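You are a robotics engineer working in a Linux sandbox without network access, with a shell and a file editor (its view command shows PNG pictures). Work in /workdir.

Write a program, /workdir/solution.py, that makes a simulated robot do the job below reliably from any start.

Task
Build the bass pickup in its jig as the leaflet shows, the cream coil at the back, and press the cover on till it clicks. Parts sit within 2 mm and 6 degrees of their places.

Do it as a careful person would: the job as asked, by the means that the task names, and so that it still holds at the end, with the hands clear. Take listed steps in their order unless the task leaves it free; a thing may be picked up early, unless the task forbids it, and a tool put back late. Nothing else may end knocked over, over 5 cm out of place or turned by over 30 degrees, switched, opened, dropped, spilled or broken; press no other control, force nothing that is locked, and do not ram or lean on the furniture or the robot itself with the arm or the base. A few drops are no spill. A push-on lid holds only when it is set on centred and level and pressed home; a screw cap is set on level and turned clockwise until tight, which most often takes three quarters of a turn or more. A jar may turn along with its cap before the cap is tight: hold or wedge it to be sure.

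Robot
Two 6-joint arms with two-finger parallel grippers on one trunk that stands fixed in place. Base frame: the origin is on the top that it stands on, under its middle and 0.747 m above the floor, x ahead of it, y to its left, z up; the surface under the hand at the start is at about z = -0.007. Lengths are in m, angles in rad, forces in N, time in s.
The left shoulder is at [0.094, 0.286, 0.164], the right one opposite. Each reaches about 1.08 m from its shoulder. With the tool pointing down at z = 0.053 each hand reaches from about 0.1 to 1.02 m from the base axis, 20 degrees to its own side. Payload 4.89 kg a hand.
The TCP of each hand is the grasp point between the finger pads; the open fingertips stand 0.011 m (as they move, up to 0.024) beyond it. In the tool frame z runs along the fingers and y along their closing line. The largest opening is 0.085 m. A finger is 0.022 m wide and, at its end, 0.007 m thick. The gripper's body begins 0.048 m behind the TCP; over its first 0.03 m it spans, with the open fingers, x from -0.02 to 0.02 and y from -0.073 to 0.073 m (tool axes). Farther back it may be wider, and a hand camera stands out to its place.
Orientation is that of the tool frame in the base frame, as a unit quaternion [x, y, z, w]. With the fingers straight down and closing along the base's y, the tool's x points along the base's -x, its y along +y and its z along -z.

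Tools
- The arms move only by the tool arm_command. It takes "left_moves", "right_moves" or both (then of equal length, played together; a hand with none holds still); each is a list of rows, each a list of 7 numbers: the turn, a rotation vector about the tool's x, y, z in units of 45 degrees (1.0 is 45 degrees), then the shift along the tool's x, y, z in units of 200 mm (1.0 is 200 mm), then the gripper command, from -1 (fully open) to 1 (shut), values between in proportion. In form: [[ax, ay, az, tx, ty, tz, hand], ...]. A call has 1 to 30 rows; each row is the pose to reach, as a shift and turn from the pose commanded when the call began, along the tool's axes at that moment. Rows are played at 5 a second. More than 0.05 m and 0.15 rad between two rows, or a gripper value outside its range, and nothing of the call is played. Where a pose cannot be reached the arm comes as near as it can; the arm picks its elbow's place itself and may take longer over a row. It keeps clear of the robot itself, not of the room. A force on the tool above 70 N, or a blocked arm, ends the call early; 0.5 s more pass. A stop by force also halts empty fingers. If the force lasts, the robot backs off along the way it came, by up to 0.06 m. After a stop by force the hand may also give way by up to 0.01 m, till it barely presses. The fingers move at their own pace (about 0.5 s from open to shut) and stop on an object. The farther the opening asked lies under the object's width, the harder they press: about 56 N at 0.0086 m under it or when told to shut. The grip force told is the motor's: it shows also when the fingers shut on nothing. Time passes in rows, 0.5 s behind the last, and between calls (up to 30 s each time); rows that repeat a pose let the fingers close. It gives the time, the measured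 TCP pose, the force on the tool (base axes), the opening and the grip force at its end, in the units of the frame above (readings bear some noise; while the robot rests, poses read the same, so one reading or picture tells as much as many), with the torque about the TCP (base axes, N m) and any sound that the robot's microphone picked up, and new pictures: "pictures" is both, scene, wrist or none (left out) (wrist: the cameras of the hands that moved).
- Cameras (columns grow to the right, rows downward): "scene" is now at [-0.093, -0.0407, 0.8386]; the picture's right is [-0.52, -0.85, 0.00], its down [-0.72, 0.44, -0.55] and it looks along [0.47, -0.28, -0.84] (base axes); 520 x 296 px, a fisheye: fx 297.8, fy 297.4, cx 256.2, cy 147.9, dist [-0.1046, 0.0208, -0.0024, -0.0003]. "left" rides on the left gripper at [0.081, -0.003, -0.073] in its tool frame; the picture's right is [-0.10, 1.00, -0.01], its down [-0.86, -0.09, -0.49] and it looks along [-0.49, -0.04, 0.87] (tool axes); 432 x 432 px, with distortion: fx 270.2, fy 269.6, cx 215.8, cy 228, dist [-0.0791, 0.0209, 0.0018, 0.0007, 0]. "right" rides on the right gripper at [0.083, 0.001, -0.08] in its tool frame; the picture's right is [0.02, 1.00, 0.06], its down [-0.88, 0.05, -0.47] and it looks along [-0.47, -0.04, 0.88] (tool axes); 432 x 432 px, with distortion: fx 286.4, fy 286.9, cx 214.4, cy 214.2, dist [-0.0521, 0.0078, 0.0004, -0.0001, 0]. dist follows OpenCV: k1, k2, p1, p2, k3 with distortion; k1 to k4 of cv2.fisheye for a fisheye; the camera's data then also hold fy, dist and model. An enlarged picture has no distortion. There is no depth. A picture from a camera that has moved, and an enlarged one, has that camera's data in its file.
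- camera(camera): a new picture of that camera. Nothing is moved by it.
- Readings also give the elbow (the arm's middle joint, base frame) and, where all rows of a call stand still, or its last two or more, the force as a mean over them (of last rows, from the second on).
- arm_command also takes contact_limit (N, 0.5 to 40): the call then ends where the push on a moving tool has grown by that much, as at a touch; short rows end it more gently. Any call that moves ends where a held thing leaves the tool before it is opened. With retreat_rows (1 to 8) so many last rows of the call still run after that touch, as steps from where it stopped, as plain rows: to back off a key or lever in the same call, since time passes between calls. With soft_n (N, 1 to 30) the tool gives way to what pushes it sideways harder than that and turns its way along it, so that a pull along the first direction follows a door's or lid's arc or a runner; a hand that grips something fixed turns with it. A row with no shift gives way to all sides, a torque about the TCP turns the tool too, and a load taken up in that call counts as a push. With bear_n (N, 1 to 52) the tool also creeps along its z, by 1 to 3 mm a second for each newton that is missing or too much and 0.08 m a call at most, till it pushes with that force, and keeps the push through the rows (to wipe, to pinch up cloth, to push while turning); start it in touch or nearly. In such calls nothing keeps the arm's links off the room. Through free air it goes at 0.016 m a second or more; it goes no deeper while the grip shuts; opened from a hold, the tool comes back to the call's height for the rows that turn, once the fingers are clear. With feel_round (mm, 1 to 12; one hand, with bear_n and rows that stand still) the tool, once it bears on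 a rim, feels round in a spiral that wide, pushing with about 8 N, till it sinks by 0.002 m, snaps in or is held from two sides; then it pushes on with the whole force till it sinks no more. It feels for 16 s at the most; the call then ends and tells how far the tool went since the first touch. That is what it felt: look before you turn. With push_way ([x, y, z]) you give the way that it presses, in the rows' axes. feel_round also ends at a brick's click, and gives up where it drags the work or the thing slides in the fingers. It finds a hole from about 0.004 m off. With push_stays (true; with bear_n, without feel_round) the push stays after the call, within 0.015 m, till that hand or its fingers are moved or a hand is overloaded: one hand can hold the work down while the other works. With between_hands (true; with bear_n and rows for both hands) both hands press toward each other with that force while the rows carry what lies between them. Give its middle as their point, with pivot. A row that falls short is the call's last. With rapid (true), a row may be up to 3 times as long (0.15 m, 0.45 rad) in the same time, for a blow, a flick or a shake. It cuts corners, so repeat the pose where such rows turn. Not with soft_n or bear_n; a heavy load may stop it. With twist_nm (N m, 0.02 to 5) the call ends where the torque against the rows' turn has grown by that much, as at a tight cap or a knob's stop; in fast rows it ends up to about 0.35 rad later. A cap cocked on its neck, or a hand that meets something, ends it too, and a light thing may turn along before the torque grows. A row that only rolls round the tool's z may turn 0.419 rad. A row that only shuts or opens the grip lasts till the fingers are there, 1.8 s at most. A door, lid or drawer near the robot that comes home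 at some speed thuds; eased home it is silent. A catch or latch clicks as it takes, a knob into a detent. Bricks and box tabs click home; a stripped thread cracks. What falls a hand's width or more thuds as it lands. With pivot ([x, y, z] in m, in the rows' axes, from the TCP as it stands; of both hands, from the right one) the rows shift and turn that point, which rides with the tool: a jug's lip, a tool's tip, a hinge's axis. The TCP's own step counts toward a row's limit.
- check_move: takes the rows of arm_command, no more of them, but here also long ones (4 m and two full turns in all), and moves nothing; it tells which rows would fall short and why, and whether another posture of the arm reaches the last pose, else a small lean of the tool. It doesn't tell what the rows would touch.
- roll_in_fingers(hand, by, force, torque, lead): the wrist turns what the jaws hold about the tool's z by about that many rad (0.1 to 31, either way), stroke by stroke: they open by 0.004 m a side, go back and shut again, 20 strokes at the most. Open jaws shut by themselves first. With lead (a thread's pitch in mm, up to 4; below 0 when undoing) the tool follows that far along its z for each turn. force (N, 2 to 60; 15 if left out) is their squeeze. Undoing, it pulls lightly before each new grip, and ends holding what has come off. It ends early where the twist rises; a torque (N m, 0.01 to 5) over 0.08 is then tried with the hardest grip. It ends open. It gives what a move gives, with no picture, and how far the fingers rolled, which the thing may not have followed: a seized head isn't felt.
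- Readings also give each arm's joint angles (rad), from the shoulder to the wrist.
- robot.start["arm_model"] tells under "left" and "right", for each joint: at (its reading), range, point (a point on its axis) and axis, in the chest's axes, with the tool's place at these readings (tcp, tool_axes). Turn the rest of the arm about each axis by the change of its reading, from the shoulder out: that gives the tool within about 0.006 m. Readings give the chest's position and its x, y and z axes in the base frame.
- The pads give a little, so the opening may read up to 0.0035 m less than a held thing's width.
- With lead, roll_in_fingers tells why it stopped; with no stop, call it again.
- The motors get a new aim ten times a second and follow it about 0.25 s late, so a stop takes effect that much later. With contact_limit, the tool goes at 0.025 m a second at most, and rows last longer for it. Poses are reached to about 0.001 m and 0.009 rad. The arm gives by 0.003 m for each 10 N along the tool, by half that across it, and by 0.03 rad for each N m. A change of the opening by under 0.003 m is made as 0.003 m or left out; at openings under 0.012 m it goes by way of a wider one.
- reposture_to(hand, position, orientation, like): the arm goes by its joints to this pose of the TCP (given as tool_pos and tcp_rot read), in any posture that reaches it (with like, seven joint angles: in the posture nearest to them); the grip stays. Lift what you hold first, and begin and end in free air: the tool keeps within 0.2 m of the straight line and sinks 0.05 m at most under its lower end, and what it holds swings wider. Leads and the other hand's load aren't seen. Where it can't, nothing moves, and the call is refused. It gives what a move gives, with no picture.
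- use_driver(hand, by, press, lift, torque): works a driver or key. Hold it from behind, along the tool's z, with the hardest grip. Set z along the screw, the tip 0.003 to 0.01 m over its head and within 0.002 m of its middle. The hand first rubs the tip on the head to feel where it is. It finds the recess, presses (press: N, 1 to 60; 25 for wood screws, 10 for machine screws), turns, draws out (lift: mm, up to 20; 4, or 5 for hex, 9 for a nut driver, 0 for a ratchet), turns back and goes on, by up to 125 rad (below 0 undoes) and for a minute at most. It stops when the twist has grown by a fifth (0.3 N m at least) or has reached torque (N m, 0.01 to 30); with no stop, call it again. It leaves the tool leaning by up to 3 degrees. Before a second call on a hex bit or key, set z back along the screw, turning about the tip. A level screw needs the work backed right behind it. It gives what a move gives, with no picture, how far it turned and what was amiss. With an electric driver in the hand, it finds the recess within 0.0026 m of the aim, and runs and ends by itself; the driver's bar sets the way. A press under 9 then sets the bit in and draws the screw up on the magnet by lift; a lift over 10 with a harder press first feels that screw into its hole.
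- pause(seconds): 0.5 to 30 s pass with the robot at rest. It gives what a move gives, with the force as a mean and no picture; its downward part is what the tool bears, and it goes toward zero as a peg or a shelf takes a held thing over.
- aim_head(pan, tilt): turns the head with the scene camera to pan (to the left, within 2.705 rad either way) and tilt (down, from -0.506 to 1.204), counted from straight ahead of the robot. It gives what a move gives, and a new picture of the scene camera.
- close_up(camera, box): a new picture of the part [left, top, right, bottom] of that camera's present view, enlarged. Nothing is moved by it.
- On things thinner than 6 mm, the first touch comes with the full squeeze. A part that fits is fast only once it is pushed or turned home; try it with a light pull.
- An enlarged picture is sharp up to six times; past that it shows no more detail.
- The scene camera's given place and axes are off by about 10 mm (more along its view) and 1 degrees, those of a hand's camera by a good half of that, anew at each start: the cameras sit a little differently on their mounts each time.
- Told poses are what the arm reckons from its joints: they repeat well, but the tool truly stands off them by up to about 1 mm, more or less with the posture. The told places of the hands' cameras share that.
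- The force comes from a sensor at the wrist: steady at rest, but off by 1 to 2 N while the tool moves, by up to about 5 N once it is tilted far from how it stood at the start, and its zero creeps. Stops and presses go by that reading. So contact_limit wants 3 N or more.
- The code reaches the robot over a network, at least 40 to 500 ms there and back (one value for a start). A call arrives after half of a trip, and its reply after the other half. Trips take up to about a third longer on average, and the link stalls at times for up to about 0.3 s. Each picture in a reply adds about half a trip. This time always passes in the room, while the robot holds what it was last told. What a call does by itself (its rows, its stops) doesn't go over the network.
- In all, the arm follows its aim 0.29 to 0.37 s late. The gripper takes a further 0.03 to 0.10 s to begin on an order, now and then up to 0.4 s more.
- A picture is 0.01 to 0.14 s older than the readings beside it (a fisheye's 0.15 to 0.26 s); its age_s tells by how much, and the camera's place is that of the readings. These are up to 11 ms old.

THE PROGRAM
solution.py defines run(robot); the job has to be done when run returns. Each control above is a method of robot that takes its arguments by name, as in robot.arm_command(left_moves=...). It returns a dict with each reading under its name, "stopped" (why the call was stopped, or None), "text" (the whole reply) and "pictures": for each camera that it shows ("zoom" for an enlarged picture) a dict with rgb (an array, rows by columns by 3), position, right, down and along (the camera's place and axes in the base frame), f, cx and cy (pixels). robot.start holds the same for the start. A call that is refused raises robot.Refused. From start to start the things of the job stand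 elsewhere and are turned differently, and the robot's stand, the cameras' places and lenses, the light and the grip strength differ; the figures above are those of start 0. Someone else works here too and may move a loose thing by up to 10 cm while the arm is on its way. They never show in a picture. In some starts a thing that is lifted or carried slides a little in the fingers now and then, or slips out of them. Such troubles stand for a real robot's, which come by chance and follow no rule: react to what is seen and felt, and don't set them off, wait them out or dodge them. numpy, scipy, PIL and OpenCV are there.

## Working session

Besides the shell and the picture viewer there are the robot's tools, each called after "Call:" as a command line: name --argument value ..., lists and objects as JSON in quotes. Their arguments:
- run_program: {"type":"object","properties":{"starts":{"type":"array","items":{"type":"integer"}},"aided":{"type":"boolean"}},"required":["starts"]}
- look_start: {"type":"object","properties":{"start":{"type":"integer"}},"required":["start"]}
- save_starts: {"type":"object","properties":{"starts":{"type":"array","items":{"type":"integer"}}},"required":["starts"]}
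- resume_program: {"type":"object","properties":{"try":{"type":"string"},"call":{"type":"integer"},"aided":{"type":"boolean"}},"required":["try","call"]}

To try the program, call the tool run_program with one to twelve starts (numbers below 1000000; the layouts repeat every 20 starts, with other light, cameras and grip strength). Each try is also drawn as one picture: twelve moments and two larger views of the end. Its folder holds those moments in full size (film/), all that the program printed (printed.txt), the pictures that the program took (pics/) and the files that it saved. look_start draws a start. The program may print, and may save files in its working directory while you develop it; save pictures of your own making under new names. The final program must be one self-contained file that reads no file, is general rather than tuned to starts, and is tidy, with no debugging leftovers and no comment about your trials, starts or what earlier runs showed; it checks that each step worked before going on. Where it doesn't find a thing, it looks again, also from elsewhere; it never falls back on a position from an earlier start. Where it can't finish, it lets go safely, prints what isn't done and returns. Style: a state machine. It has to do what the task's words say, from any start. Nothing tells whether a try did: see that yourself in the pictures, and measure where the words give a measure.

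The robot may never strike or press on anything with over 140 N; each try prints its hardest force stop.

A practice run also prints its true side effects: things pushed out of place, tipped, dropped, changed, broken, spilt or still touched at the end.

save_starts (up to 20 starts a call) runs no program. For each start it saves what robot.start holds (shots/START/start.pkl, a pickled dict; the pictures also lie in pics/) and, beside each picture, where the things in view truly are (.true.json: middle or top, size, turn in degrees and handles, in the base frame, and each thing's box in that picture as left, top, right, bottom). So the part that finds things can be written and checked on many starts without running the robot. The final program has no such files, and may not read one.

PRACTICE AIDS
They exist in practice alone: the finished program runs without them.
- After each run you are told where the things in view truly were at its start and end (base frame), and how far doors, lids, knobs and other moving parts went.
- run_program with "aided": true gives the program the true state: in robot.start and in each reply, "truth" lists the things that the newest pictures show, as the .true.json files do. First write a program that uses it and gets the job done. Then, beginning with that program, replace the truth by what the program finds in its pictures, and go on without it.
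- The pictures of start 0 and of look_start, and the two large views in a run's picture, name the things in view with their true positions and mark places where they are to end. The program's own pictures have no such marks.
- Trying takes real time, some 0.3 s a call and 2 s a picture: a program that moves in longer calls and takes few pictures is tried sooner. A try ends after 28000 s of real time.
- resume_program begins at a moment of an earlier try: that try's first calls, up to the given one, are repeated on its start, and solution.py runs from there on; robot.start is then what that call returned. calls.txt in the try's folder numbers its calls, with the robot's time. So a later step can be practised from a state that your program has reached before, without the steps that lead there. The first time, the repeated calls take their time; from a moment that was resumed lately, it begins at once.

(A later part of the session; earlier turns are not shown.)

View /workdir/pics/m.png

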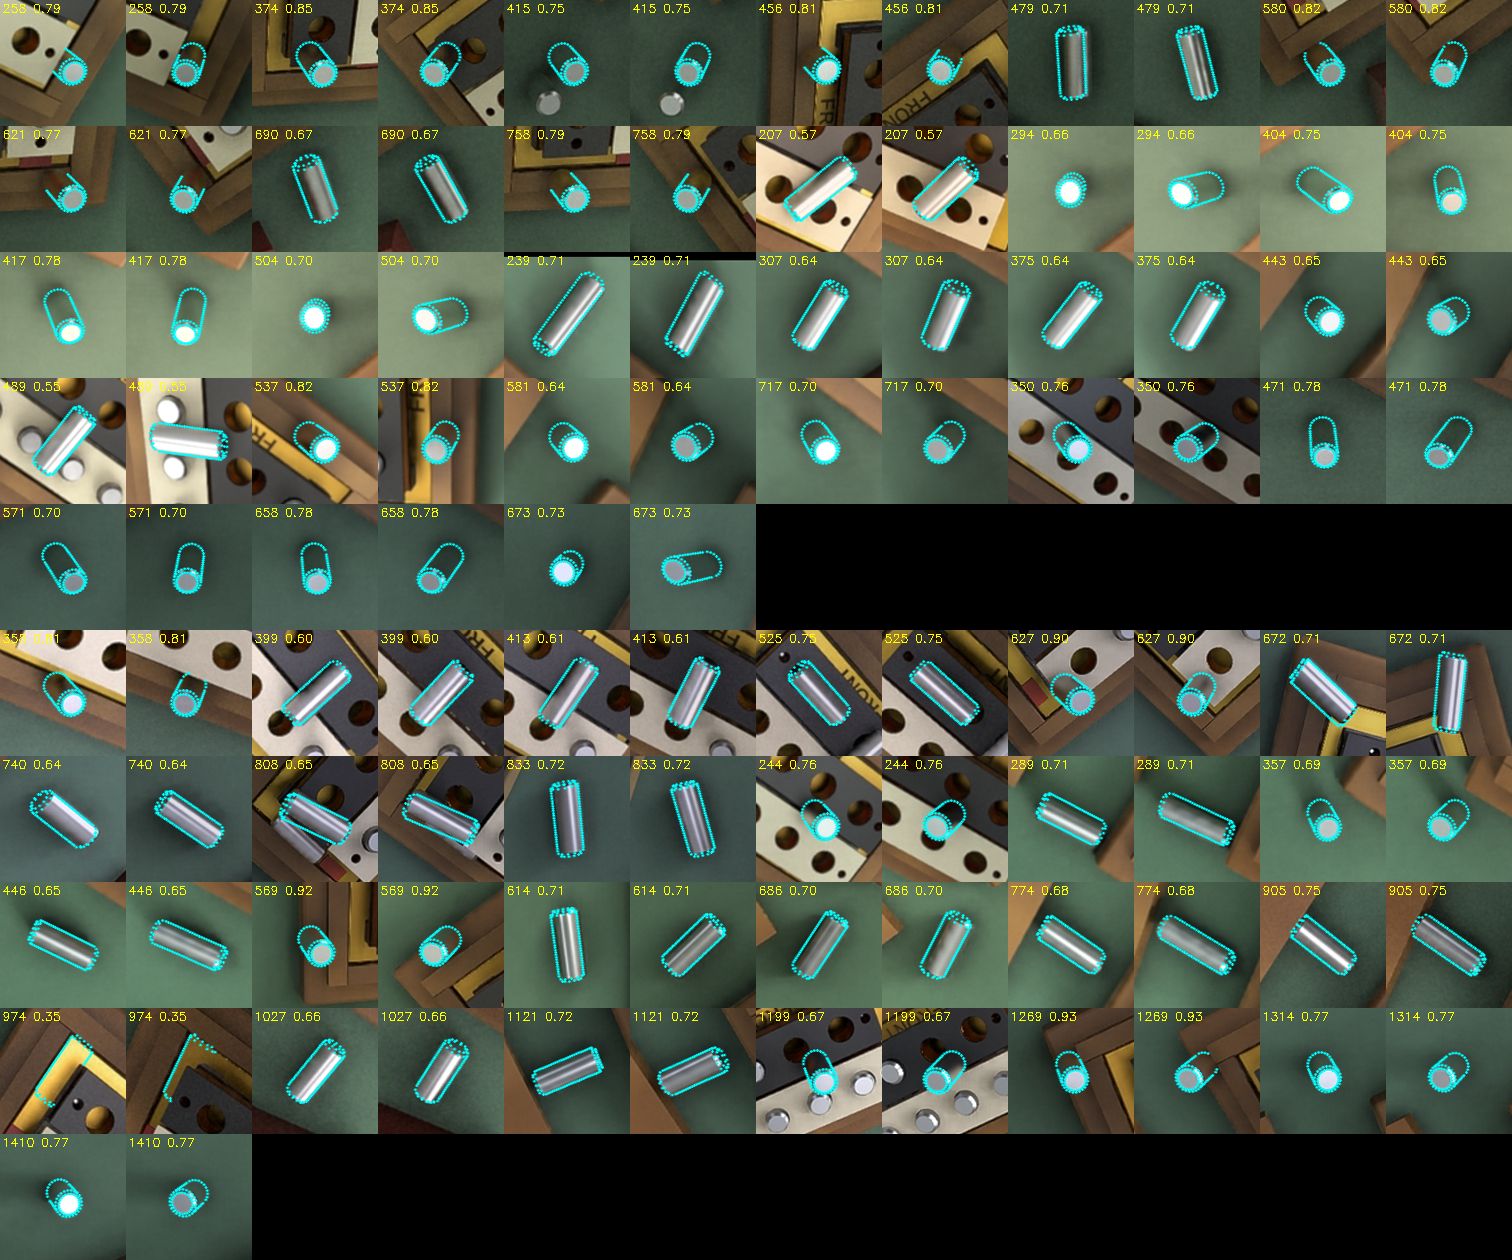

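```bash
cd /workdir; ls; ls dev dev/src; wc -l dev/src/*.py; cat dev/src/e_job.py
```

```text
dev
mont.py
pics
runs
shots
solution.py
start0
dev:
J.pkl
ba.py
ba2.py
build.py
c1.py
common.py
crops.py
ed.py
ev.sh
ev2.sh
g1.pkl
g1.py
g2.py
g3.py
geo.py
lg.sh
lib0.py
mos.py
o2.py
om.py
ov.py
pb0.py
pb1.py
pb2.py
pb3.py
pb4.py
pb5.py
pb6.py
pb7.py
pc.pkl
pf.npy
pg.pkl
polemarks.pkl
pr.pkl
pt.pkl
r1.py
s1.py
src
t1.py
t2.py
t3.py
t4.py
t5.py
t6.py
u1.py
u2.py
u3.py
u4.py
u5.py
u6.py
u7.py
u8.py
u9.py
v1.py
v2.py
x1.py
x2.py
x3.py
x4.py
x5.py

dev/src:
a_geo.py
b_vision.py
c_arm.py
d_bench.py
e_job.py
  259 dev/src/a_geo.py
  259 dev/src/b_vision.py
  178 dev/src/c_arm.py
  264 dev/src/d_bench.py
  774 dev/src/e_job.py
 1734 total


# ---------------------------------------------------------------- measuring

def find_jig(views, middle, reach, yaws):
    """Fits a jig of nominal size, which may seem nearer or farther than it is; gives pose and agreement."""
    shape, fits = jig_shape(1.0), [(shift(*middle), 0.0)]
    for rough in scan(views, shape, FLAT, middle, reach, 1.5, yaws, 4):
        guesses = [pose @ shift(x, y) @ turn(z=yaw)
                   for pose in along_sight(rough, views[0], np.arange(-0.12, 0.121, 0.015))
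                   for x, y, yaw in product(range(-6, 7, 2), range(-4, 5, 1), (-0.02, 0.02))]
        fits.append(best_fit(views, shape, [rough] + guesses, (10, 10, 20, 0.02, 0.02, 0.1)))
    return max(fits, key=lambda fit: fit[1])


def back_side_first(views, pose):
    """Turns a jig's pose so that its red tab is at the back."""
    shape = jig_shape(1.0)

    def redness(option):
        tones = [view.tone(shape, option) for view in views]
        return sum(tone[0] - tone[1] for tone in tones if tone is not None)

    return max(pose, pose @ turn(z=PI), key=redness)


def solve_mount(sights, rough, scale):
    """From (view, fitted jig) pairs: the jig's pose, the kit's scale, the camera's correction, the miss in pixels."""
    points = np.array(list(product((-55, 0, 55), (-35, 35), (-3, 7))), float)

    def unpack(values):
        return shift(*values[:3]) @ turn(z=values[3]), scale or values[4], step_pose(values[5:])

    def misses(values):
        jig, size, correction = unpack(values)
        seen = [view.project(apply(view.camera @ inv(view.told @ correction) @ jig, points * size))
                - view.project(apply(fitted, points)) for view, fitted in sights]
        return np.r_[np.ravel(seen), values[5:] / [8, 8, 8, 0.02, 0.02, 0.02], values[4] - 1]

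    start = np.r_[place(rough), heading(rough), 1, np.zeros(6)]
    solution = least_squares(misses, least_squares(misses, start).x, loss="cauchy", x_scale="jac")
    return (*unpack(solution.x), np.median(np.abs(solution.fun)))


def alike(first, second):
    step = pose_step(inv(first) @ second)
    return norm(step[:3]) < 10 and abs(first[:3, 1] @ second[:3, 1]) > 0.85


def holds(thing, leans):
    """Tool poses in which the fingers can shut on a thing, each as (awkwardness, pose, the thing's width)."""
    frame = thing.pose
    if not thing.upright:
        frame = frame @ (inv(LYING) if thing.kind.is_pole else turn(x=-np.copysign(PI / 2, frame[2, 1])))
    long, short, top = np.abs(frame[:3, :3].T @ thing.pose[:3, :3]).round() @ thing.kind.shape.half
    if long == short:
        ways = product(np.arange(0, 2 * PI, PI / 12), [0], [short], [0])
    else:
        ways = [*product((0, PI), [0], [short], [offset for offset in range(-32, 33, 8) if abs(offset) < long + 5]),
                *product((-PI / 2, PI / 2), [0], [long], (0, -7, 7, -10, 10)),
                *product((-PI / 2, PI / 2), (-3.6 / long, 3.6 / long), [long], (-8, 8))]
    deepest = min(thing.kind.depth, 2 * top - 1.3 if thing.upright or thing.kind.is_pole else 0.65 * top)
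    for (yaw, skew, half, offset), lean, depth in product(ways, leans, {deepest, min(deepest, 4.3)}):
        over_equator = depth < deepest and half == top
        low_corner_misses = offset * lean > 0 and abs(offset) + 11 > long + short - half
        if not (over_equator or low_corner_misses):
            tips = frame @ turn(z=yaw + skew) @ shift(offset, 0, top - depth + 8 * abs(np.sin(lean))) @ turn(y=lean)
            cost = abs(offset) / 8 + 4 * (abs(lean) + (half > short)) + 2 * (skew != 0) + 1.2 * (deepest - depth)
            yield cost, tips @ DOWN @ shift(z=-fingertip(2 * half)), 2 * half


def pinched_axis(hold):
    """Which of a held part's axes runs from finger to finger."""
    return np.abs(hold[1, :3]).argmax()


def squared_hold(hold):
    """A part's pose in the tool frame once the shut fingers have centred and squared it."""
    across = hold[:3, pinched_axis(hold)]
    squaring = Rotation.align_vectors((0, np.sign(across[1]), 0), across)[0].as_matrix()
    return pose_of((hold[0, 3], 0, hold[2, 3]), squaring @ hold[:3, :3])


# ---------------------------------------------------------------- the job

LOOK_HEIGHT = 75.0     # the first look at a part is from this far over its grasp
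CARRY_HEIGHT = 46.0    # what travels stays this far over the board, or over the top that it came from
MOST_VISITS = 40       # of one state for one step
SHUFFLES = ((0, 0), (0, 0), (0.7, 0), (-0.7, 0), (0, 0.6), (0, -0.6), (1.4, 0), (-1.4, 0),
            (0.7, 0.5), (-0.7, -0.5), (0.7, -0.5), (-0.7, 0.5))    # where a part is offered to its seat, in turn
CALIBRATION_STATIONS = (    # the tool's yaw, roll and pitch, then its offset from the jig along x and y and its distance
    (PI / 2, 0, 0, -15, 0, 130), (PI / 2, 0, 0, -15, -60, 110), (PI / 2, 0, 0, -15, 0, 65), (0, -0.5, 0, -15, 0, 90),
    (0, 0, 0, -15, -65, 100), (0, 0, 0.4, -15, 0, 80), (0, 0, 0, -15, 65, 100), (0, 0.5, 0, -15, 0, 90),
    (-PI / 2, 0, 0.5, -15, 0, 80), (-PI / 2, 0, -0.3, -15, 0, 100), (-PI / 2, 0, 0, 60, 0, 150),
    (-PI / 2, 0, 0, -55, 0, 190), (-PI / 2, 0, 0, -15, 60, 110), (-PI / 2, 0, 0, -15, 0, 65))
PRESS_PLACES = (0, -25, 25)    # along the cover, in turn
PITCH = 0.96           # of the hand that takes a lying pole to stand it up


class Job:
    """The state machine: each state is a method that returns the next one."""

    def __init__(self, robot):
        self.robot = robot
        self.arms = [Arm(robot, "right"), Arm(robot, "left")]
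        self.arm = None                # the arm that is not parked
        self.bench = None
        self.head_correction = np.eye(4)
        self.target = None             # the thing being fetched
        self.hold = None               # its pose in the tool frame
        self.gap = 0.0                 # the room between each finger and it on the way down
        self.first_view = None
        self.offers = 0                # how often the held part was offered to its seat
        self.reviewed = False
        self.last_seen = None          # where a part went missing
        self.unswept = []              # places still to be searched with a hand camera
        self.misses = []               # sightings that a closer look did not bear out
        self.failed_grasps = []
        self.visits = Counter()

    def run(self):
        state = self.clear
        while state:
            self.visits[state] += 1
            note('STATE', state.__name__, self.step.name if self.bench and self.step else '')  # DEV
            try:
                state = state() if self.visits[state] <= MOST_VISITS else self.give_up
            except self.robot.Refused:
                note('  REFUSAL', __import__('traceback').format_exc())  # DEV
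                state = self.recover

    @property
    def step(self):
        return next((step for step in self.bench.steps if not step.done), None)

    @property
    def seat(self):
        return self.bench.jig @ self.step.seat

    @property
    def width(self):
        """That of the target between the fingers."""
        return 2 * self.target.kind.shape.half[pinched_axis(self.hold)]

    # ---- helpers

    def head_views(self, pan=0.0, tilt=1.1):
        lens = self.robot.aim_head(pan=pan, tilt=tilt)["pictures"]["scene"]
        boxes = [zoom_box(lens, apply(inv(camera_pose(lens)), (x, y, 0)), 370) for x, y in product((130, 430), (300, 0, -300))]
        return [View(self.robot.close_up(camera="scene", box=box)["pictures"]["zoom"], self.head_correction) for box in boxes]

    def use(self, arm):
        """Makes this the working arm, or with None parks both."""
        if arm is not self.arm:
            if self.arm:
                self.arm.park()
            self.arm = arm
            if arm:
                arm.swing(*place(self.bench.pose)[:2])
                if not arm.calibrated:
                    self.calibrate(self.bench.pose, self.bench.scale)
                self.bench.jig = at_height(self.bench.jig, arm.jig_height or self.bench.jig[2, 3])

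    def calibrate(self, rough, scale=None):
        """Looks at the jig from many sides to learn how the working arm's camera sits; gives the jig's pose and scale."""
        arm, sights = self.arm, []
        for yaw, roll, pitch, *offset in CALIBRATION_STATIONS:
            attitude = turn(z=arm.outward * yaw) @ turn(arm.outward * roll, pitch) @ DOWN
            arm.move(shift(*place(rough)) @ attitude @ shift(*np.multiply(offset, (1, arm.outward, -1))))
            view = arm.look(place(rough), 160 if sights else 240)
            pose, mark = self.sight_jig(view, rough)
            keep('sight', view, 'jig', 1.0, pose, mark)  # DEV
            if mark > 0.5:
                rough = rough if sights else at_height(levelled(pose), rough[2, 3])
                sights.append((view, pose))
        if len(sights) < 9:
            return None
        jig, scale, correction, miss = solve_mount(sights, rough, scale)
        note('  CAL', arm.side, place(jig), heading(jig), 'scale', scale * 100, pose_step(correction) * MR, 'miss', miss)  # DEV
        if miss > 2:
            return None
        arm.correction, arm.calibrated, arm.jig_height = correction, True, jig[2, 3]
        return jig, scale

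    def sight_jig(self, view, rough):
        """Where a jig of nominal size would have to be to look like the one in the view."""
        if self.bench is None:
            return find_jig([view], place(rough), 35, heading(rough) + np.array([-0.04, 0, 0.04]))
        jig, offsets = self.bench.jig, np.arange(-14, 14.1, 1.0)
        guesses = [pose @ shift(x, y) for pose in along_sight(jig, view, (-0.04, 0, 0.04)) for x, y in product(offsets, offsets)]
        pose, mark = best_fit([view], self.bench.assembly, [jig] + guesses, (10, 10, 10, 0.02, 0.02, 0.05))
        return along_sight(pose, view, [1 / self.bench.scale - 1])[0], mark

    def track_jig(self, screen):
        """Measures the jig anew, past a thing (pose, shape) that hides some of it; tells whether it showed."""
        bench = self.bench
        view = self.arm.look(place(bench.jig), 150, [(screen[0], screen[1].blocks + [[-1], [1]])])
        guesses = [bench.jig @ shift(x, y) for x, y in product(range(-5, 6), repeat=2)]
        pose, mark = best_fit([view], bench.assembly, [bench.jig] + guesses, (3, 3, 0.01, 0.0002, 0.0002, 0.02), 2)
        note('  jig', pose_step(inv(bench.pose) @ pose) * MR, mark)  # DEV
        keep('jig', view, bench.assembly, bench.scale, pose, mark)  # DEV
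        if mark < 0.33:
            return False
        bench.jig = at_height(levelled(pose), bench.jig[2, 3])
        return True

    def doubt(self, thing):
        """What speaks against a sighting: its place among look-alikes, an odd rest, closer looks in vain."""
        x, y, _ = place(inv(self.bench.pose) @ thing.pose) / self.bench.scale
        on_leaflet, on_label, on_jig = y > 205 and abs(x) < 320, -295 < x < -170 and -118 < y < -95, abs(x) < 55 and abs(y) < 35
        in_vain = sum(miss.kind is thing.kind and apart(miss.pose, thing.pose) < 8 for miss in self.misses)
        return 0.3 * on_leaflet + 0.1 * (on_label or on_jig) + 0.15 * in_vain

    def catalogue(self, views):
        """Lists the parts that are still needed as the head camera shows them."""
        bench = self.bench
        needed = Counter(step.kind for step in bench.steps if not step.done)
        bench.loose = []
        for view in views:
            view.camera = view.told @ self.head_correction
            view.screens = bench.screens
        for kind in sorted(needed, key=lambda kind: -kind.shape.half.prod()):
            things = bench.sightings(views, kind, (290, 0, bench.board_top), (290, 430), 100 if kind.is_pole else 50)
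            for thing in things:
                thing.mark -= self.doubt(thing)
            rank = 0
            for thing in sorted(things, key=lambda thing: -thing.mark):
                if (rank < needed[kind] + 2 * kind.is_pole and thing.mark > (0.33 if rank < needed[kind] else 0.45)
                        and not bench.is_taken(thing, bench.loose, views[0])):
                    thing.likely, rank = rank < needed[kind], rank + 1
                    bench.loose.append(thing)
                    note('  seen', kind.name, place(thing.pose), np.degrees(heading(thing.pose)), thing.upright, thing.mark)  # DEV

    def spot(self, view, kind, middle, reach):
        """The best fit of a kind of part in an area of a hand camera's view, leaving out the other known things."""
        bench, best = self.bench, Thing(kind, shift(*middle), 0.0)
        others = [thing for thing in bench.loose if thing is not self.target and thing.likely]
        near = [seen for seen in bench.sightings([view], kind, middle, reach, 12) if not bench.is_taken(seen, others, view)]
        for seen in near[:4]:
            lying = is_lying_pole(kind.shape, seen.pose)
            poses = along_sight(seen.pose, view, [0] if lying else np.arange(-0.1, 0.101, 0.01))
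            guesses = [shift(x, y) @ pose for pose in poses for x, y in product(range(-2, 3), repeat=2)]
            pose, _ = best_fit([view], kind.shape, [seen.pose] + guesses, level_spread(seen.pose, 0.01 if lying else 3))
            fit = Thing(kind, pose, kind.mark(view, pose))
            if fit.mark > best.mark and kind.has_colour(view, pose) and not bench.is_taken(fit, others, view):
                best = fit
        return best

    def notice(self, view, spot):
        """Lists the part for this step if the view shows one resting near the spot; tells whether it does."""
        thing = self.spot(view, self.step.kind, place(at_height(spot, self.bench.board_top)), 75)
        note('  swept', place(spot), place(thing.pose), thing.mark)  # DEV
        believed = thing.mark - self.doubt(thing) / 2 > SURE - 0.08
        if believed:
            self.bench.loose.append(thing)
        return believed

    def triangulate(self, thing, first, second):
        """A thing's pose from two views. If it rests on a known surface, that tells its height better than they do."""
        shape, views = thing.kind.shape, [first, second]
        if thing.askew:
            return tidied(shape, refine(views, shape, thing.pose, (1, 1, 1, 0.02, 0.02, 0.02)))
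        guesses = along_sight(thing.pose, first, np.r_[0, -0.1:0.101:0.003])
< truncated lines 347-569 >
...= self.unswept.pop(0)
            view = self.overlook(spot)
            if view and self.notice(view, spot):
                return self.choose
        return self.give_up

    def choose(self):
        """Picks the part for the next step; one that lies in the way on the jig comes first."""
        if self.step is None:
            return self.finish
        things = [thing for thing in self.bench.loose if thing.kind is self.step.kind]
        if things:
            self.target = max(things, key=lambda thing: thing.mark + (thing.likely and apart(thing.pose, self.bench.jig) < 55))
            return self.locate
        tries = self.visits[self.grasp]
        looks = (self.survey, 1 + tries), (self.search, 1 + tries), (self.survey, 2 + tries), (self.verify, 1)
        return next((state for state, times in looks if self.visits[state] < times), self.sweep)

    def locate(self):
        """Takes a first close look at the target."""
        thing, bench = self.target, self.bench
        if not self.plan_grasp():
            return self.pass_over
        arm, kind = self.arm, thing.kind
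        arm.width = self.width + 45
        station, _ = self.approach(thing.pose @ inv(self.hold))
        steeper = at_height(station @ shift(x=-45), station[2, 3])
        if bench.clearance(arm, steeper, arm.width) > 8 and arm.can_reach(*self.route(steeper)):
            station = steeper
        if not arm.reach(*self.route(station)):
            return self.pass_over
        self.first_view = arm.look(place(thing.pose), kind.field + 40, bench.screens)
        seen = self.spot(self.first_view, kind, place(thing.pose) - (0, 0, kind.shape.rise(thing.pose)), 25)
        note('  first', place(seen.pose) - place(thing.pose), seen.upright, seen.mark)  # DEV
        keep('first', self.first_view, kind.name, bench.scale, seen.pose, seen.mark)  # DEV
        if seen.mark < SURE - 0.05:
            self.failed_grasps.append(thing.pose @ inv(self.hold))
            return self.pass_over
        moved = apart(seen.pose, thing.pose)
        thing.pose, thing.likely = seen.pose, True
        return self.locate if moved > 15 else self.grasp

    def pass_over(self):
        """The target is not where it seemed to be, or out of reach."""
        self.misses.append(self.target)
        self.bench.loose.remove(self.target)
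        if self.arm:
            self.lift(25)
        if self.target.fallen:
            return self.search
        if self.target.mark < 0.62:
            return self.choose
        self.last_seen = self.target.pose
        return self.survey

    def grasp(self):
        """Measures the target from just over it, and takes it."""
        thing, bench = self.target, self.bench
        if not self.plan_grasp():
            return self.pass_over
        arm, kind = self.arm, thing.kind
        arm.width = self.width + 2 * self.gap + 14
        above, near = self.approach(thing.pose @ inv(self.hold))
        if not arm.reach(*self.route(above), near, stride=20):
            return self.pass_over
        view = arm.look(place(thing.pose), kind.field, bench.screens)
        pose = self.triangulate(thing, self.first_view, view)
        mark = kind.mark(view, pose)
        note('  second', place(pose), 'moved', place(pose) - place(thing.pose), 'foot', pose[2, 3] - kind.shape.rise(pose) - self.bench.board_top, 'uv', place(inv(self.bench.pose) @ pose)[:2] / self.bench.scale, mark)  # DEV
        keep('second', view, kind.name, bench.scale, pose, mark)  # DEV
        if mark > SURE - 0.1 * thing.fallen and not bench.is_taken(Thing(kind, pose, mark)):
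            thing.pose = pose
        elif not thing.fallen:
            self.failed_grasps.append(thing.pose @ inv(self.hold))
            return self.pass_over
        goal = thing.pose @ inv(self.hold)
        arm.grip(self.width + 2 * self.gap)
        arm.move(goal, stride=4, contact_limit=5)
        if norm(place(arm.pose) - place(goal)) < kind.depth / 2:
            arm.grip(self.width - kind.squeeze)
        if not self.holding():
            note('  GRASP FAILED')  # DEV
            self.failed_grasps.append(goal)
            self.let_go()
            return self.pass_over if thing.fallen else self.locate
        self.hold, self.offers, arm.clicked = squared_hold(inv(arm.pose) @ thing.pose), 0, False
        bench.loose.remove(thing)
        if thing.askew:
            arm.move(arm.aim @ shift(z=-kind.shape.half[2]), stride=3, contact_limit=8)
        self.lift(arm.pose[2, 3] - max(thing.pose[2, 3] - kind.shape.rise(thing.pose), bench.board_top))
        if not self.holding():
            return self.dropped
        off_middle = abs(apply(inv(self.hold), (0, 0, fingertip(self.width)))[0])
        if self.width != 2 * kind.shape.half[1] or off_middle > 20:
            return self.set_down
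        return self.carry if thing.upright else self.stand_up

    def stand_up(self):
        """Lays a lying pole on a free spot, takes it there with the hand pitched, and sets it down on its end."""
        arm, kind = self.arm, self.target.kind
        radius, _, half = kind.shape.half
        if self.hold[0, 2] > 0:
            self.hold = self.hold @ turn(x=PI)
        lying = shift(z=radius) @ LYING
        pitched = [shift(half - 6.2, 0, 1.2) @ turn(y=angle) @ DOWN @ shift(11, 0, -fingertip(self.width))
                   for angle in np.linspace(0, PITCH, 8)]
        slant_hold = inv(pitched[-1]) @ lying
        raising = [shift(z=half + 14) @ turn(y=angle) @ inv(slant_hold) for angle in np.linspace(PI / 2, 0, 7)]
        stage = self.find_stage(30, [lying @ inv(self.hold), pitched[4], pitched[-1], raising[3], shift(z=half) @ inv(slant_hold)])
        if stage is None:
            return self.set_down
        if not self.lower_onto(stage @ lying @ inv(self.hold)):
            return self.dropped
        stage = shift(z=np.clip((arm.pose @ self.hold)[2, 3] - radius - stage[2, 3], -0.6, 0.6)) @ stage
        arm.grip(self.width + 5)
        arm.move(*[stage @ shift(z=1) @ pose for pose in pitched])
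        arm.move(stage @ shift(z=-0.3) @ pitched[-1])
        arm.grip(self.width - kind.squeeze)
        self.hold = squared_hold(inv(arm.pose) @ stage @ lying)
        if not (self.holding() and arm.move(*[stage @ pose for pose in raising], stride=10) and self.holding()):
            return self.dropped
        self.measure_hold()
        if not self.lower_onto(stage @ shift(z=half) @ inv(self.hold)):
            return self.dropped
        return self.release

    def set_down(self):
        """Puts the held part on a free spot, to be taken anew. One that lay on its side is leant over to fall flat."""
        thing, shape = self.target, self.target.kind.shape
        self.lift(40)
        goal, rests = thing.pose @ inv(self.hold), [FLAT if thing.upright else LYING]
        if not (thing.upright or thing.kind.is_pole):
            rests = [turn(x=np.copysign(roll, thing.pose[2, 1])) for roll in (0.7, 0.85)]
        for rest in rests:
            attitude = shift(z=shape.rise(rest)) @ rest @ inv(self.hold)
            stage = self.find_stage(shape.half.max() + 12, [shift(z=4) @ attitude])
            if stage is not None:
                goal = stage @ attitude
                break
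        return self.release if self.lower_onto(goal) else self.dropped

    def release(self):
        """Leaves the held part where it has been lowered."""
        thing, held = self.target, self.arm.pose @ self.hold
        thing.pose = levelled(held) @ (LYING if is_lying_pole(thing.kind.shape, held) else FLAT)
        thing.mark, thing.fallen, self.last_seen = 1.0, False, held
        self.bench.loose.append(thing)
        self.let_go()
        return self.verify if self.offers == len(SHUFFLES) else self.locate

    def carry(self):
        """Brings the held part to over its seat, and measures both there."""
        arm, kind = self.arm, self.target.kind
        over = self.tool_for_seat(kind.entry + 14)
        arm.move(at_height(over, max(over[2, 3], arm.pose[2, 3])), stride=25)
        if self.holding() and self.measure_hold() and self.track_jig((arm.pose @ self.hold, kind.shape)):
            arm.move(self.tool_for_seat(kind.entry + 7), stride=8)
            arm.move(self.tool_for_seat(kind.entry + 3), stride=3, contact_limit=5)
            return self.insert if self.holding() else self.dropped
        return self.set_down if self.holding() else self.dropped

    def insert(self):
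        """Lowers the held part into its seat by touch. Where it stops short, it is offered a little aside next."""
        arm, kind = self.arm, self.target.kind
        shuffle = SHUFFLES[self.offers]
        self.offers += 1
        if arm.move(self.tool_for_seat(kind.entry + 1.5, shuffle), stride=3, contact_limit=6):
            arm.move(self.tool_for_seat(max(0, kind.depth - kind.proud) - 0.5, shuffle), stride=2, contact_limit=kind.push)
        short = (arm.pose @ self.hold)[2, 3] - self.seat[2, 3]
        note('  inserted', place(inv(self.seat) @ arm.pose @ self.hold), 'REFUSED' * int(short > kind.guided))  # DEV
        if short < kind.guided or (kind.snaps and arm.clicked) or not self.holding():
            self.let_go()
            return self.verify
        late = kind.entry * self.bench.scale - short
        if -6 < late < -0.9 or 2 < late < 4:
            self.correct_hold(late)
        arm.move(shift(z=max(late, 0) + 4) @ arm.aim, stride=5)
        if not self.holding():
            return self.dropped
        if self.offers == len(SHUFFLES):
            return self.set_down
        return self.carry if late < -0.9 or self.offers % 4 == 0 else self.insert

    def verify(self):
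        """Looks whether a part sits in the seat."""
        self.use(self.arm or self.arms[0])
        arm, kind = self.arm, self.step.kind
        station = self.facing(self.seat, shift(z=kind.shape.half[2] + 48) @ DOWN)
        arm.move(at_height(station, max(station[2, 3], self.bench.board_top + 75)))
        arm.grip(WIDE_OPEN)
        self.track_jig((self.seat, kind.shape))
        seat = self.seat
        view = arm.look(place(seat) + (0, 0, kind.shape.half[2]), kind.field, self.bench.screens)
        if kind.is_pole:
            guesses, spread = [seat @ shift(z=z) for z in np.arange(0, 14, 0.5)], (0.1, 0.1, 5, 0.003, 0.003, 0.003)
        else:
            guesses = [seat @ shift(z=z) @ turn(y=angle) for z, angle in product(range(7), np.r_[0, -0.09:0.1:0.03])]
            spread = (0.5, 0.5, 3, 0.01, 0.03, 0.02)
        pose, mark = best_fit([view], kind.shape, guesses, spread, prior=seat)
        miss = pose_step(inv(seat) @ pose)
        note('  VERIFY', self.step.name, miss * MR, mark, kind.has_colour(view, pose))  # DEV
        keep('verify', view, kind.name, self.bench.scale, pose, mark)  # DEV
        shown = mark > SURE and kind.has_colour(view, pose)
        home = shown and norm(miss[:2]) < 1.5 and abs(miss[2]) < 1 and norm(miss[3:]) < 0.03
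        self.target = Thing(kind, pose if home else seat, 1.0, likely=shown)
        return self.accept if home and not kind.snaps else self.press

    def press(self):
        """Feels with the shut fingers how high the part stands and pushes it home, the cover till it clicks."""
        arm, kind, turns = self.arm, self.step.kind, self.visits[self.press]
        along = PRESS_PLACES[(turns - 1) % len(PRESS_PLACES)] if kind.snaps else 0
        tool = self.facing(self.seat @ shift(along, 0, kind.shape.half[2]), DOWN @ shift(z=-fingertip(0)))
        arm.grip(0)
        arm.move(shift(z=kind.entry + 4) @ tool, stride=15)
        height = self.feel(tool)
        for force in (25, 40, 52) if kind.snaps else (12, 25):
            if (-2.2 if kind.snaps else 1) < height < kind.guided + 0.5 and (self.target.likely or not kind.is_pole):
                arm.command([arm.aim] * 12, bear_n=force)
                arm.aim = shift(z=-0.4 * force) @ arm.pose    # the arm has given way by about so much
                arm.move(shift(z=6) @ arm.pose, stride=4)
                height = self.feel(tool)
            if kind.snaps and arm.clicked:
                break
        note('  PRESSED', height, arm.clicked)  # DEV
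        arm.move(shift(z=20) @ arm.aim, stride=10)
        self.lift(25)
        if kind.snaps and arm.clicked:
            return self.accept
        if height < -2.2:
            return self.survey
        if kind.snaps and height < (kind.guided if turns % len(PRESS_PLACES) else 1.2):
            return self.press if turns < 3 * len(PRESS_PLACES) else self.give_up
        self.last_seen = self.seat
        return self.accept if height < 1.2 else self.search

    def accept(self):
        step = self.step
        miss = pose_step(inv(self.seat) @ self.target.pose)
        step.offset = step.offset @ shift(*np.clip(miss[:2] / 2, -0.3, 0.3)) @ turn(z=np.clip(miss[5], -0.01, 0.01))
        step.done = True
        self.bench.refresh()
        self.visits.clear()
        self.last_seen = self.bench.jig
        return self.review if self.step and self.step.kind.snaps and not self.reviewed else self.choose

    def review(self):
        """Looks whether all poles still sit in their holes, before the cover goes on."""
        arm, bench = self.arm, self.bench
        self.reviewed = True
        arm.move(self.facing(bench.jig, shift(z=90) @ DOWN @ shift(-25)))
        arm.grip(WIDE_OPEN)
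        view = arm.look(place(bench.jig) + (0, 0, 24), 100)
        tones = {step: view.tone(step.kind.shape, bench.jig @ step.seat) for step in bench.steps if step.kind.is_pole}
        warmths = {step: tone[0] - tone[2] for step, tone in tones.items() if tone is not None}
        for step, warmth in warmths.items():    # an empty hole shows copper or brass
            step.done = warmth < np.median(list(warmths.values())) + 0.19 and step.kind.has_colour(view, bench.jig @ step.seat)
            note('  review', step.done, tones[step] - view.brightness, 'MISSING' * (not step.done))  # DEV
        bench.refresh()
        return self.choose

    def dropped(self):
        """The part has left the fingers."""
        self.last_seen = self.arm.pose @ self.hold
        self.let_go()
        return self.search

    def recover(self):
        """A call was refused: frees the hand and takes stock anew."""
        if self.bench is None:
            return self.find_bench
        return self.set_down if self.arm and self.holding() else self.survey

    def finish(self):
        self.withdraw()
        print("The pickup is built and its cover has clicked home.")

    def give_up(self):
        with suppress(self.robot.Refused):
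            if self.arm and self.holding():
                self.set_down()
                self.let_go()
            self.withdraw()
        steps = [step.name for step in self.bench.steps if not step.done] if self.bench else ["all, the jig was not found"]
        print("Not done:", ", ".join(steps))


def run(robot):
    robot = Counting(robot)  # DEV
    Job(robot).run()
```

```bash
cd /workdir; sed -n 245,520p dev/src/e_job.py
```

```text
            if fit.mark > best.mark and kind.has_colour(view, pose) and not bench.is_taken(fit, others, view):
                best = fit
        return best

    def notice(self, view, spot):
        """Lists the part for this step if the view shows one resting near the spot; tells whether it does."""
        thing = self.spot(view, self.step.kind, place(at_height(spot, self.bench.board_top)), 75)
        note('  swept', place(spot), place(thing.pose), thing.mark)  # DEV
        believed = thing.mark - self.doubt(thing) / 2 > SURE - 0.08
        if believed:
            self.bench.loose.append(thing)
        return believed

    def triangulate(self, thing, first, second):
        """A thing's pose from two views. If it rests on a known surface, that tells its height better than they do."""
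        shape, views = thing.kind.shape, [first, second]
        if thing.askew:
            return tidied(shape, refine(views, shape, thing.pose, (1, 1, 1, 0.02, 0.02, 0.02)))
        guesses = along_sight(thing.pose, first, np.r_[0, -0.1:0.101:0.003])
        if is_lying_pole(shape, thing.pose):
            guesses.extend(thing.pose @ LYING_NUDGES)
        pose, mark = best_fit(views, shape, guesses, level_spread(thing.pose, 3))
        rested = self.bench.settle(shape, pose, place(first.camera))
        rested = refine(views, shape, rested, level_spread(rested, 0.01))
        note('  tri', pose[2, 3] - rested[2, 3], mark, agreement(views, shape, rested))  # DEV
        if abs(rested[2, 3] - pose[2, 3]) < 1.8 or agreement(views, shape, rested) > mark - 0.03:
            pose = rested
        tilts = [guess @ turn(y=angle) for guess in along_sight(pose, first, np.r_[0, -0.06:0.061:0.004])
                 for angle in np.r_[0, -0.5:0.51:0.02]]
        tilted, tilted_mark = best_fit(views, shape, tilts, (3, 3, 3, 0.05, 0.1, 0.1))
        note('  tilt', pose_step(inv(pose) @ tilted) * MR, tilted_mark, 'TILTED' * int(tilted_mark > mark + 0.08 and norm(tilted[2, :3] - pose[2, :3]) > 0.07))  # DEV
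        if tilted_mark > mark + 0.08 and norm(tilted[2, :3] - pose[2, :3]) > 0.07 and not thing.kind.is_pole:
            pose = tilted
        return refine([second], shape, pose, level_spread(pose, 0.01))

    def grasps(self, arm, leans):
        """Ways to take the target, as (cost, tool pose, gap), the best first."""
        thing, options = self.target, []
        for (cost, pose, width), gap in product(holds(thing, leans), (5, 2.5)):
            if arm.may_reach(pose) and width + 2 * gap < WIDE_OPEN - 2:
                room = self.bench.clearance(arm, pose, width + 2 * gap, thing)
                cost += (max(0, 6 - room) + 3 * max(0, 2 - room) + 1.2 * (5 - gap) + 0.2 * abs(arm.roll(pose))
                         + 3 * sum(alike(pose, failed) for failed in self.failed_grasps))
                options.append((cost, pose, gap))
        return sorted(options, key=lambda option: option[0])

    def plan_grasp(self):
        """Picks an arm and a hold for the target that are within reach; tells whether there is one."""
        for leans, dearest in (((0,), 12), ((0, -0.3, 0.3, -0.55, 0.55), 40)):
            for arm in sorted(self.arms, key=lambda arm: arm is not self.arm):
                refused = []
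                for cost, pose, gap in self.grasps(arm, leans):
                    if cost > dearest or any(norm(pose_step(inv(pose) @ other)[3:]) < 0.24 for other in refused):
                        continue
                    self.use(arm)
                    above, near = self.approach(pose)
                    if arm.calibrated and arm.can_reach(*self.route(above), near, pose):
                        self.hold, self.gap = inv(pose) @ self.target.pose, gap
                        note('  plan', arm.side, 'cost', cost, 'gap', gap, 'yaw', np.degrees(heading(pose)), 'lean', pose[2, 0], 'refused', len(refused))  # DEV
                        return True
                    refused.append(pose)
        return False

    def approach(self, grasp):
        """The two poses by which the hand comes to a grasp."""
        near = grasp @ shift(z=-self.target.kind.depth - 22)
        return at_height(near, grasp[2, 3] + LOOK_HEIGHT), near

    def overlook(self, spot, aside=0, roll=0):
        """A wide view of a place on the board, from a hand that stands so far aside; None if it can't get there."""
        arm = self.arm
        arm.width = WIDE_OPEN
        for lean in (0, -0.45):
            stations = [at_height(levelled(spot), self.bench.board_top) @ turn(z=yaw) @ turn(y=lean) @ DOWN
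                        @ shift(-30, aside, -150) for yaw in np.arange(0, 2 * PI, PI / 3)]
            for station in sorted(stations, key=lambda pose: abs(arm.roll(pose) - roll)):
                if (arm.may_reach(station) and self.bench.clearance(arm, station, WIDE_OPEN) > 15
                        and arm.can_reach(*self.route(station)) and arm.reach(*self.route(station))):
                    return arm.look((*place(spot)[:2], self.bench.board_top + 15), 210, self.bench.screens)
        return None

    def route(self, goal):
        """Waypoints to a pose, by way of the jig when that is no great detour."""
        hub = at_height(self.bench.pose, max(goal[2, 3], self.arm.pose[2, 3]))
        if min(apart(self.arm.pose, hub), apart(hub, goal), apart(self.arm.pose, goal)) < 100:
            return [goal]
        return [pose_of(place(hub), DOWN), goal]

    def lift(self, below):
        """Raises the tool till what reaches so far below it may travel."""
        return self.arm.rise_to(self.bench.board_top + CARRY_HEIGHT + below, stride=15)

    def holding(self):
        return self.hold is not None and self.arm.width < self.width and abs(self.arm.opening - self.width) < 3

    def measure_hold(self):
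        """Measures how the target sits in the fingers; tells whether it showed."""
        arm, kind = self.arm, self.target.kind
        held = arm.pose @ self.hold
        view = arm.look(place(held), kind.field)
        still = refine([view], kind.shape, held, (0.3, 0.3, 0.05, 0.002, 0.003, 0.005))
        still_mark = agreement([view], kind.shape, still)
        pinch = arm.pose @ shift(z=fingertip(self.width) - kind.depth / 2)
        slid = [pinch @ shift(x, 0, z) @ turn(y=angle) @ inv(pinch) @ held
                for x, z, angle in product(range(-10, 11), range(-4, 9), np.arange(-0.3, 0.31, 0.03))]
        pose, mark = best_fit([view], kind.shape, [held] + slid, (1.5, 0.3, 1.5, 0.004, 0.04, 0.005), prior=held)
        note('  hold still', pose_step(inv(held) @ still) * MR, still_mark, 'free', pose_step(inv(held) @ pose) * MR, mark)  # DEV
        slide = pose_step(inv(still) @ pose)
        if mark < still_mark + (0.15 if norm(slide[:3]) < 1.8 and abs(slide[4]) < 0.03 else 0.07):
            pose = still @ shift((inv(still) @ held)[0, 3] / 2)    # one view tells lengthwise no better than the grasp
        else:  # DEV
            note('  SLID')  # DEV
        keep('hold', view, kind.name, self.bench.scale, pose, mark)  # DEV
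        self.hold = inv(arm.pose) @ pose
        return mark > 0.45

    def correct_hold(self, higher):
        """A touch has shown the held part to be so much higher than it looked: it is nearer along the line of sight."""
        arm = self.arm
        held = arm.pose @ self.hold
        sight = place(arm.pose @ arm.mount @ arm.correction) - place(held)
        note('  CORRECTED', higher)  # DEV
        self.hold = inv(arm.pose) @ shift(*sight * 0.8 * higher / sight[2]) @ held

    def facing(self, frame, tool):
        """A tool pose given in a frame that may be turned end for end, whichever suits the wrist."""
        return min((frame @ turn(z=yaw) @ tool for yaw in (0, PI)), key=lambda pose: abs(self.arm.roll(pose)))

    def tool_for_seat(self, height, shuffle=(0, 0)):
        """The aim that holds the target so high over its seat. A turn finer than the arm can make is left out."""
        arm = self.arm
        goal = self.facing(self.seat @ shift(*shuffle, height), inv(self.hold))
        if norm(pose_step(inv(arm.pose) @ goal)[3:]) > 0.01:
            return goal
        foot = apply(self.hold, (0, 0, -self.step.kind.shape.half[2]))
        return pose_of(apply(goal, foot) - arm.pose[:3, :3] @ foot, arm.aim)

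    def let_go(self):
        self.arm.grip(self.width + 7)
        self.arm.move(self.arm.aim @ shift(z=-20), stride=8)
        self.lift(25)

    def feel(self, tool):
        """Lowers the hand till it touches; gives its height over this pose."""
        self.arm.move(shift(z=-3.5) @ tool, stride=2, contact_limit=4)
        note('  felt', self.arm.pose[2, 3] - tool[2, 3])  # DEV
        return self.arm.pose[2, 3] - tool[2, 3]

    def withdraw(self):
        if self.arm:
            self.arm.rise_to(PARK_HEIGHT - 100)
            self.arm.grip(WIDE_OPEN)

    def find_stage(self, radius, attitudes):
        """A free spot on the board where the hand can take these poses, given from the spot; None without one."""
        arm, bench, asked = self.arm, self.bench, 0
        for spot in sorted(bench.free_spots(radius), key=lambda spot: apart(spot, arm.pose) + 0.5 * apart(spot, bench.pose)):
            stages = [spot @ turn(z=yaw) for yaw in np.arange(0, 2 * PI, PI / 6)]
            for stage in sorted(stages, key=lambda stage: abs(arm.roll(stage @ attitudes[0]))):
                poses = [stage @ attitude for attitude in attitudes]
                if all(arm.may_reach(pose) and bench.clearance(arm, pose, self.width + 8) > 2 for pose in poses):
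                    if arm.can_reach(*self.route(at_height(poses[0], arm.pose[2, 3])), *poses):
                        note('  stage', place(stage), np.degrees(heading(stage)), asked)  # DEV
                        return stage
                    asked += 1
                    if asked > 60:
                        return None
        return None

    def lower_onto(self, goal):
        """Carries the held part over to a tool pose and lowers it till it touches; tells whether it is still held."""
        arm = self.arm
        if arm.reach(*self.route(at_height(goal, max(arm.pose[2, 3], goal[2, 3] + 8))), stride=25):
            if arm.move(shift(z=5) @ goal, stride=5, contact_limit=8):
                arm.move(shift(z=-3) @ goal, stride=1.5, contact_limit=3)
        return self.holding()

    # ---- states

    def clear(self):
        for arm in self.arms:
            arm.park()
        return self.find_bench

    def find_bench(self):
        """Finds the jig with the head camera, then measures it and both cameras' errors."""
        self.use(None)
        again = self.visits[self.find_bench] - 1
        views = self.head_views(0.2 * np.sin(2 * again), 1.1 - 0.02 * again)
        rough, mark = find_jig(views, np.array([300, 0, 20]), (280, 400), np.arange(0, PI, 0.06))
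        note('  rough', place(rough), heading(rough), mark)  # DEV
        if mark < 0.6:
            return self.find_bench
        rough = back_side_first(views, rough)
        self.arm = self.arms[again % 2]
        self.arm.swing(*place(rough)[:2])
        eye = place(views[0].camera)
        measured = self.calibrate(levelled(along_sight(rough, views[0], [(20 - rough[2, 3]) / (rough[2, 3] - eye[2])])[0]))
        if measured is None:
            return self.find_bench
        self.bench = Bench(*measured)
        self.last_seen = self.bench.pose
        seeming = along_sight(rough, views[0], [self.bench.scale - 1])[0]
        self.head_correction = inv(views[0].told) @ self.bench.pose @ inv(seeming) @ views[0].told
        note('  head', pose_step(self.head_correction) * MR)  # DEV
        self.catalogue(views)
        return self.choose

    def survey(self):
        self.use(None)
        again = self.visits[self.survey] - 1
        self.catalogue(self.head_views(0.1 * np.sin(2 * again)))
        return self.choose

    def search(self):
        """Looks from two sides for a part that has fallen or sits badly, however it may lie."""
        self.use(self.arm or self.arms[0])
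        bench, kind = self.bench, self.step.kind
        roll = 1.5 * np.sin(2 * self.visits[self.search] - 2)
        views = [view for view in (self.overlook(self.last_seen, aside, roll) for aside in (-45, 45)) if view]
        things = bench.fallen(views, kind, place(at_height(self.last_seen, bench.board_top + 22)), 70)
        thing = max(things, key=lambda thing: thing.mark - self.doubt(thing) / 5, default=Thing(kind, self.seat, 0))
        note('  FALLEN', place(inv(bench.jig) @ thing.pose), (inv(bench.jig) @ thing.pose)[:3, 2], thing.mark)  # DEV
        [keep('fallen', view, kind.name, bench.scale, thing.pose, thing.mark) for view in views]  # DEV
        if thing.mark - self.doubt(thing) / 5 < SURE - 0.08:
            if any(self.notice(view, self.last_seen) for view in views):
                return self.choose
            return self.verify if apart(self.last_seen, self.seat) < 20 and not self.visits[self.verify] else self.survey
        if norm(place(thing.pose) - place(self.seat)) < 2 and self.visits[self.press] < self.visits[self.grasp]:
            return self.verify
        self.target, self.first_view, self.last_seen = thing, views[0], thing.pose
        bench.loose.append(thing)
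        return self.grasp

    def sweep(self):
        """Searches the whole top with a hand camera, beginning where the part was last seen."""
        self.use(self.arm or self.arms[0])
        if self.visits[self.sweep] == 1:
            spots = [shift(x, y) for x, y in product(range(60, 541, 120), range(-360, 361, 120))]
            self.unswept = sorted(spots, key=lambda spot: apart(spot, self.last_seen))
        while self.unswept:
            spot = self.unswept.pop(0)
            view = self.overlook(spot)
            if view and self.notice(view, spot):
                return self.choose
        return self.give_up

    def choose(self):
        """Picks the part for the next step; one that lies in the way on the jig comes first."""
        if self.step is None:
            return self.finish
        things = [thing for thing in self.bench.loose if thing.kind is self.step.kind]
        if things:
            self.target = max(things, key=lambda thing: thing.mark + (thing.likely and apart(thing.pose, self.bench.jig) < 55))
            return self.locate
        tries = self.visits[self.grasp]
        looks = (self.survey, 1 + tries), (self.search, 1 + tries), (self.survey, 2 + tries), (self.verify, 1)
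        return next((state for state, times in looks if self.visits[state] < times), self.sweep)

    def locate(self):
        """Takes a first close look at the target."""
        thing, bench = self.target, self.bench
        if not self.plan_grasp():
            return self.pass_over
        arm, kind = self.arm, thing.kind
        arm.width = self.width + 45
        station, _ = self.approach(thing.pose @ inv(self.hold))
        steeper = at_height(station @ shift(x=-45), station[2, 3])
        if bench.clearance(arm, steeper, arm.width) > 8 and arm.can_reach(*self.route(steeper)):
            station = steeper
        if not arm.reach(*self.route(station)):
            return self.pass_over
        self.first_view = arm.look(place(thing.pose), kind.field + 40, bench.screens)
        seen = self.spot(self.first_view, kind, place(thing.pose) - (0, 0, kind.shape.rise(thing.pose)), 25)
        note('  first', place(seen.pose) - place(thing.pose), seen.upright, seen.mark)  # DEV
        keep('first', self.first_view, kind.name, bench.scale, seen.pose, seen.mark)  # DEV
```

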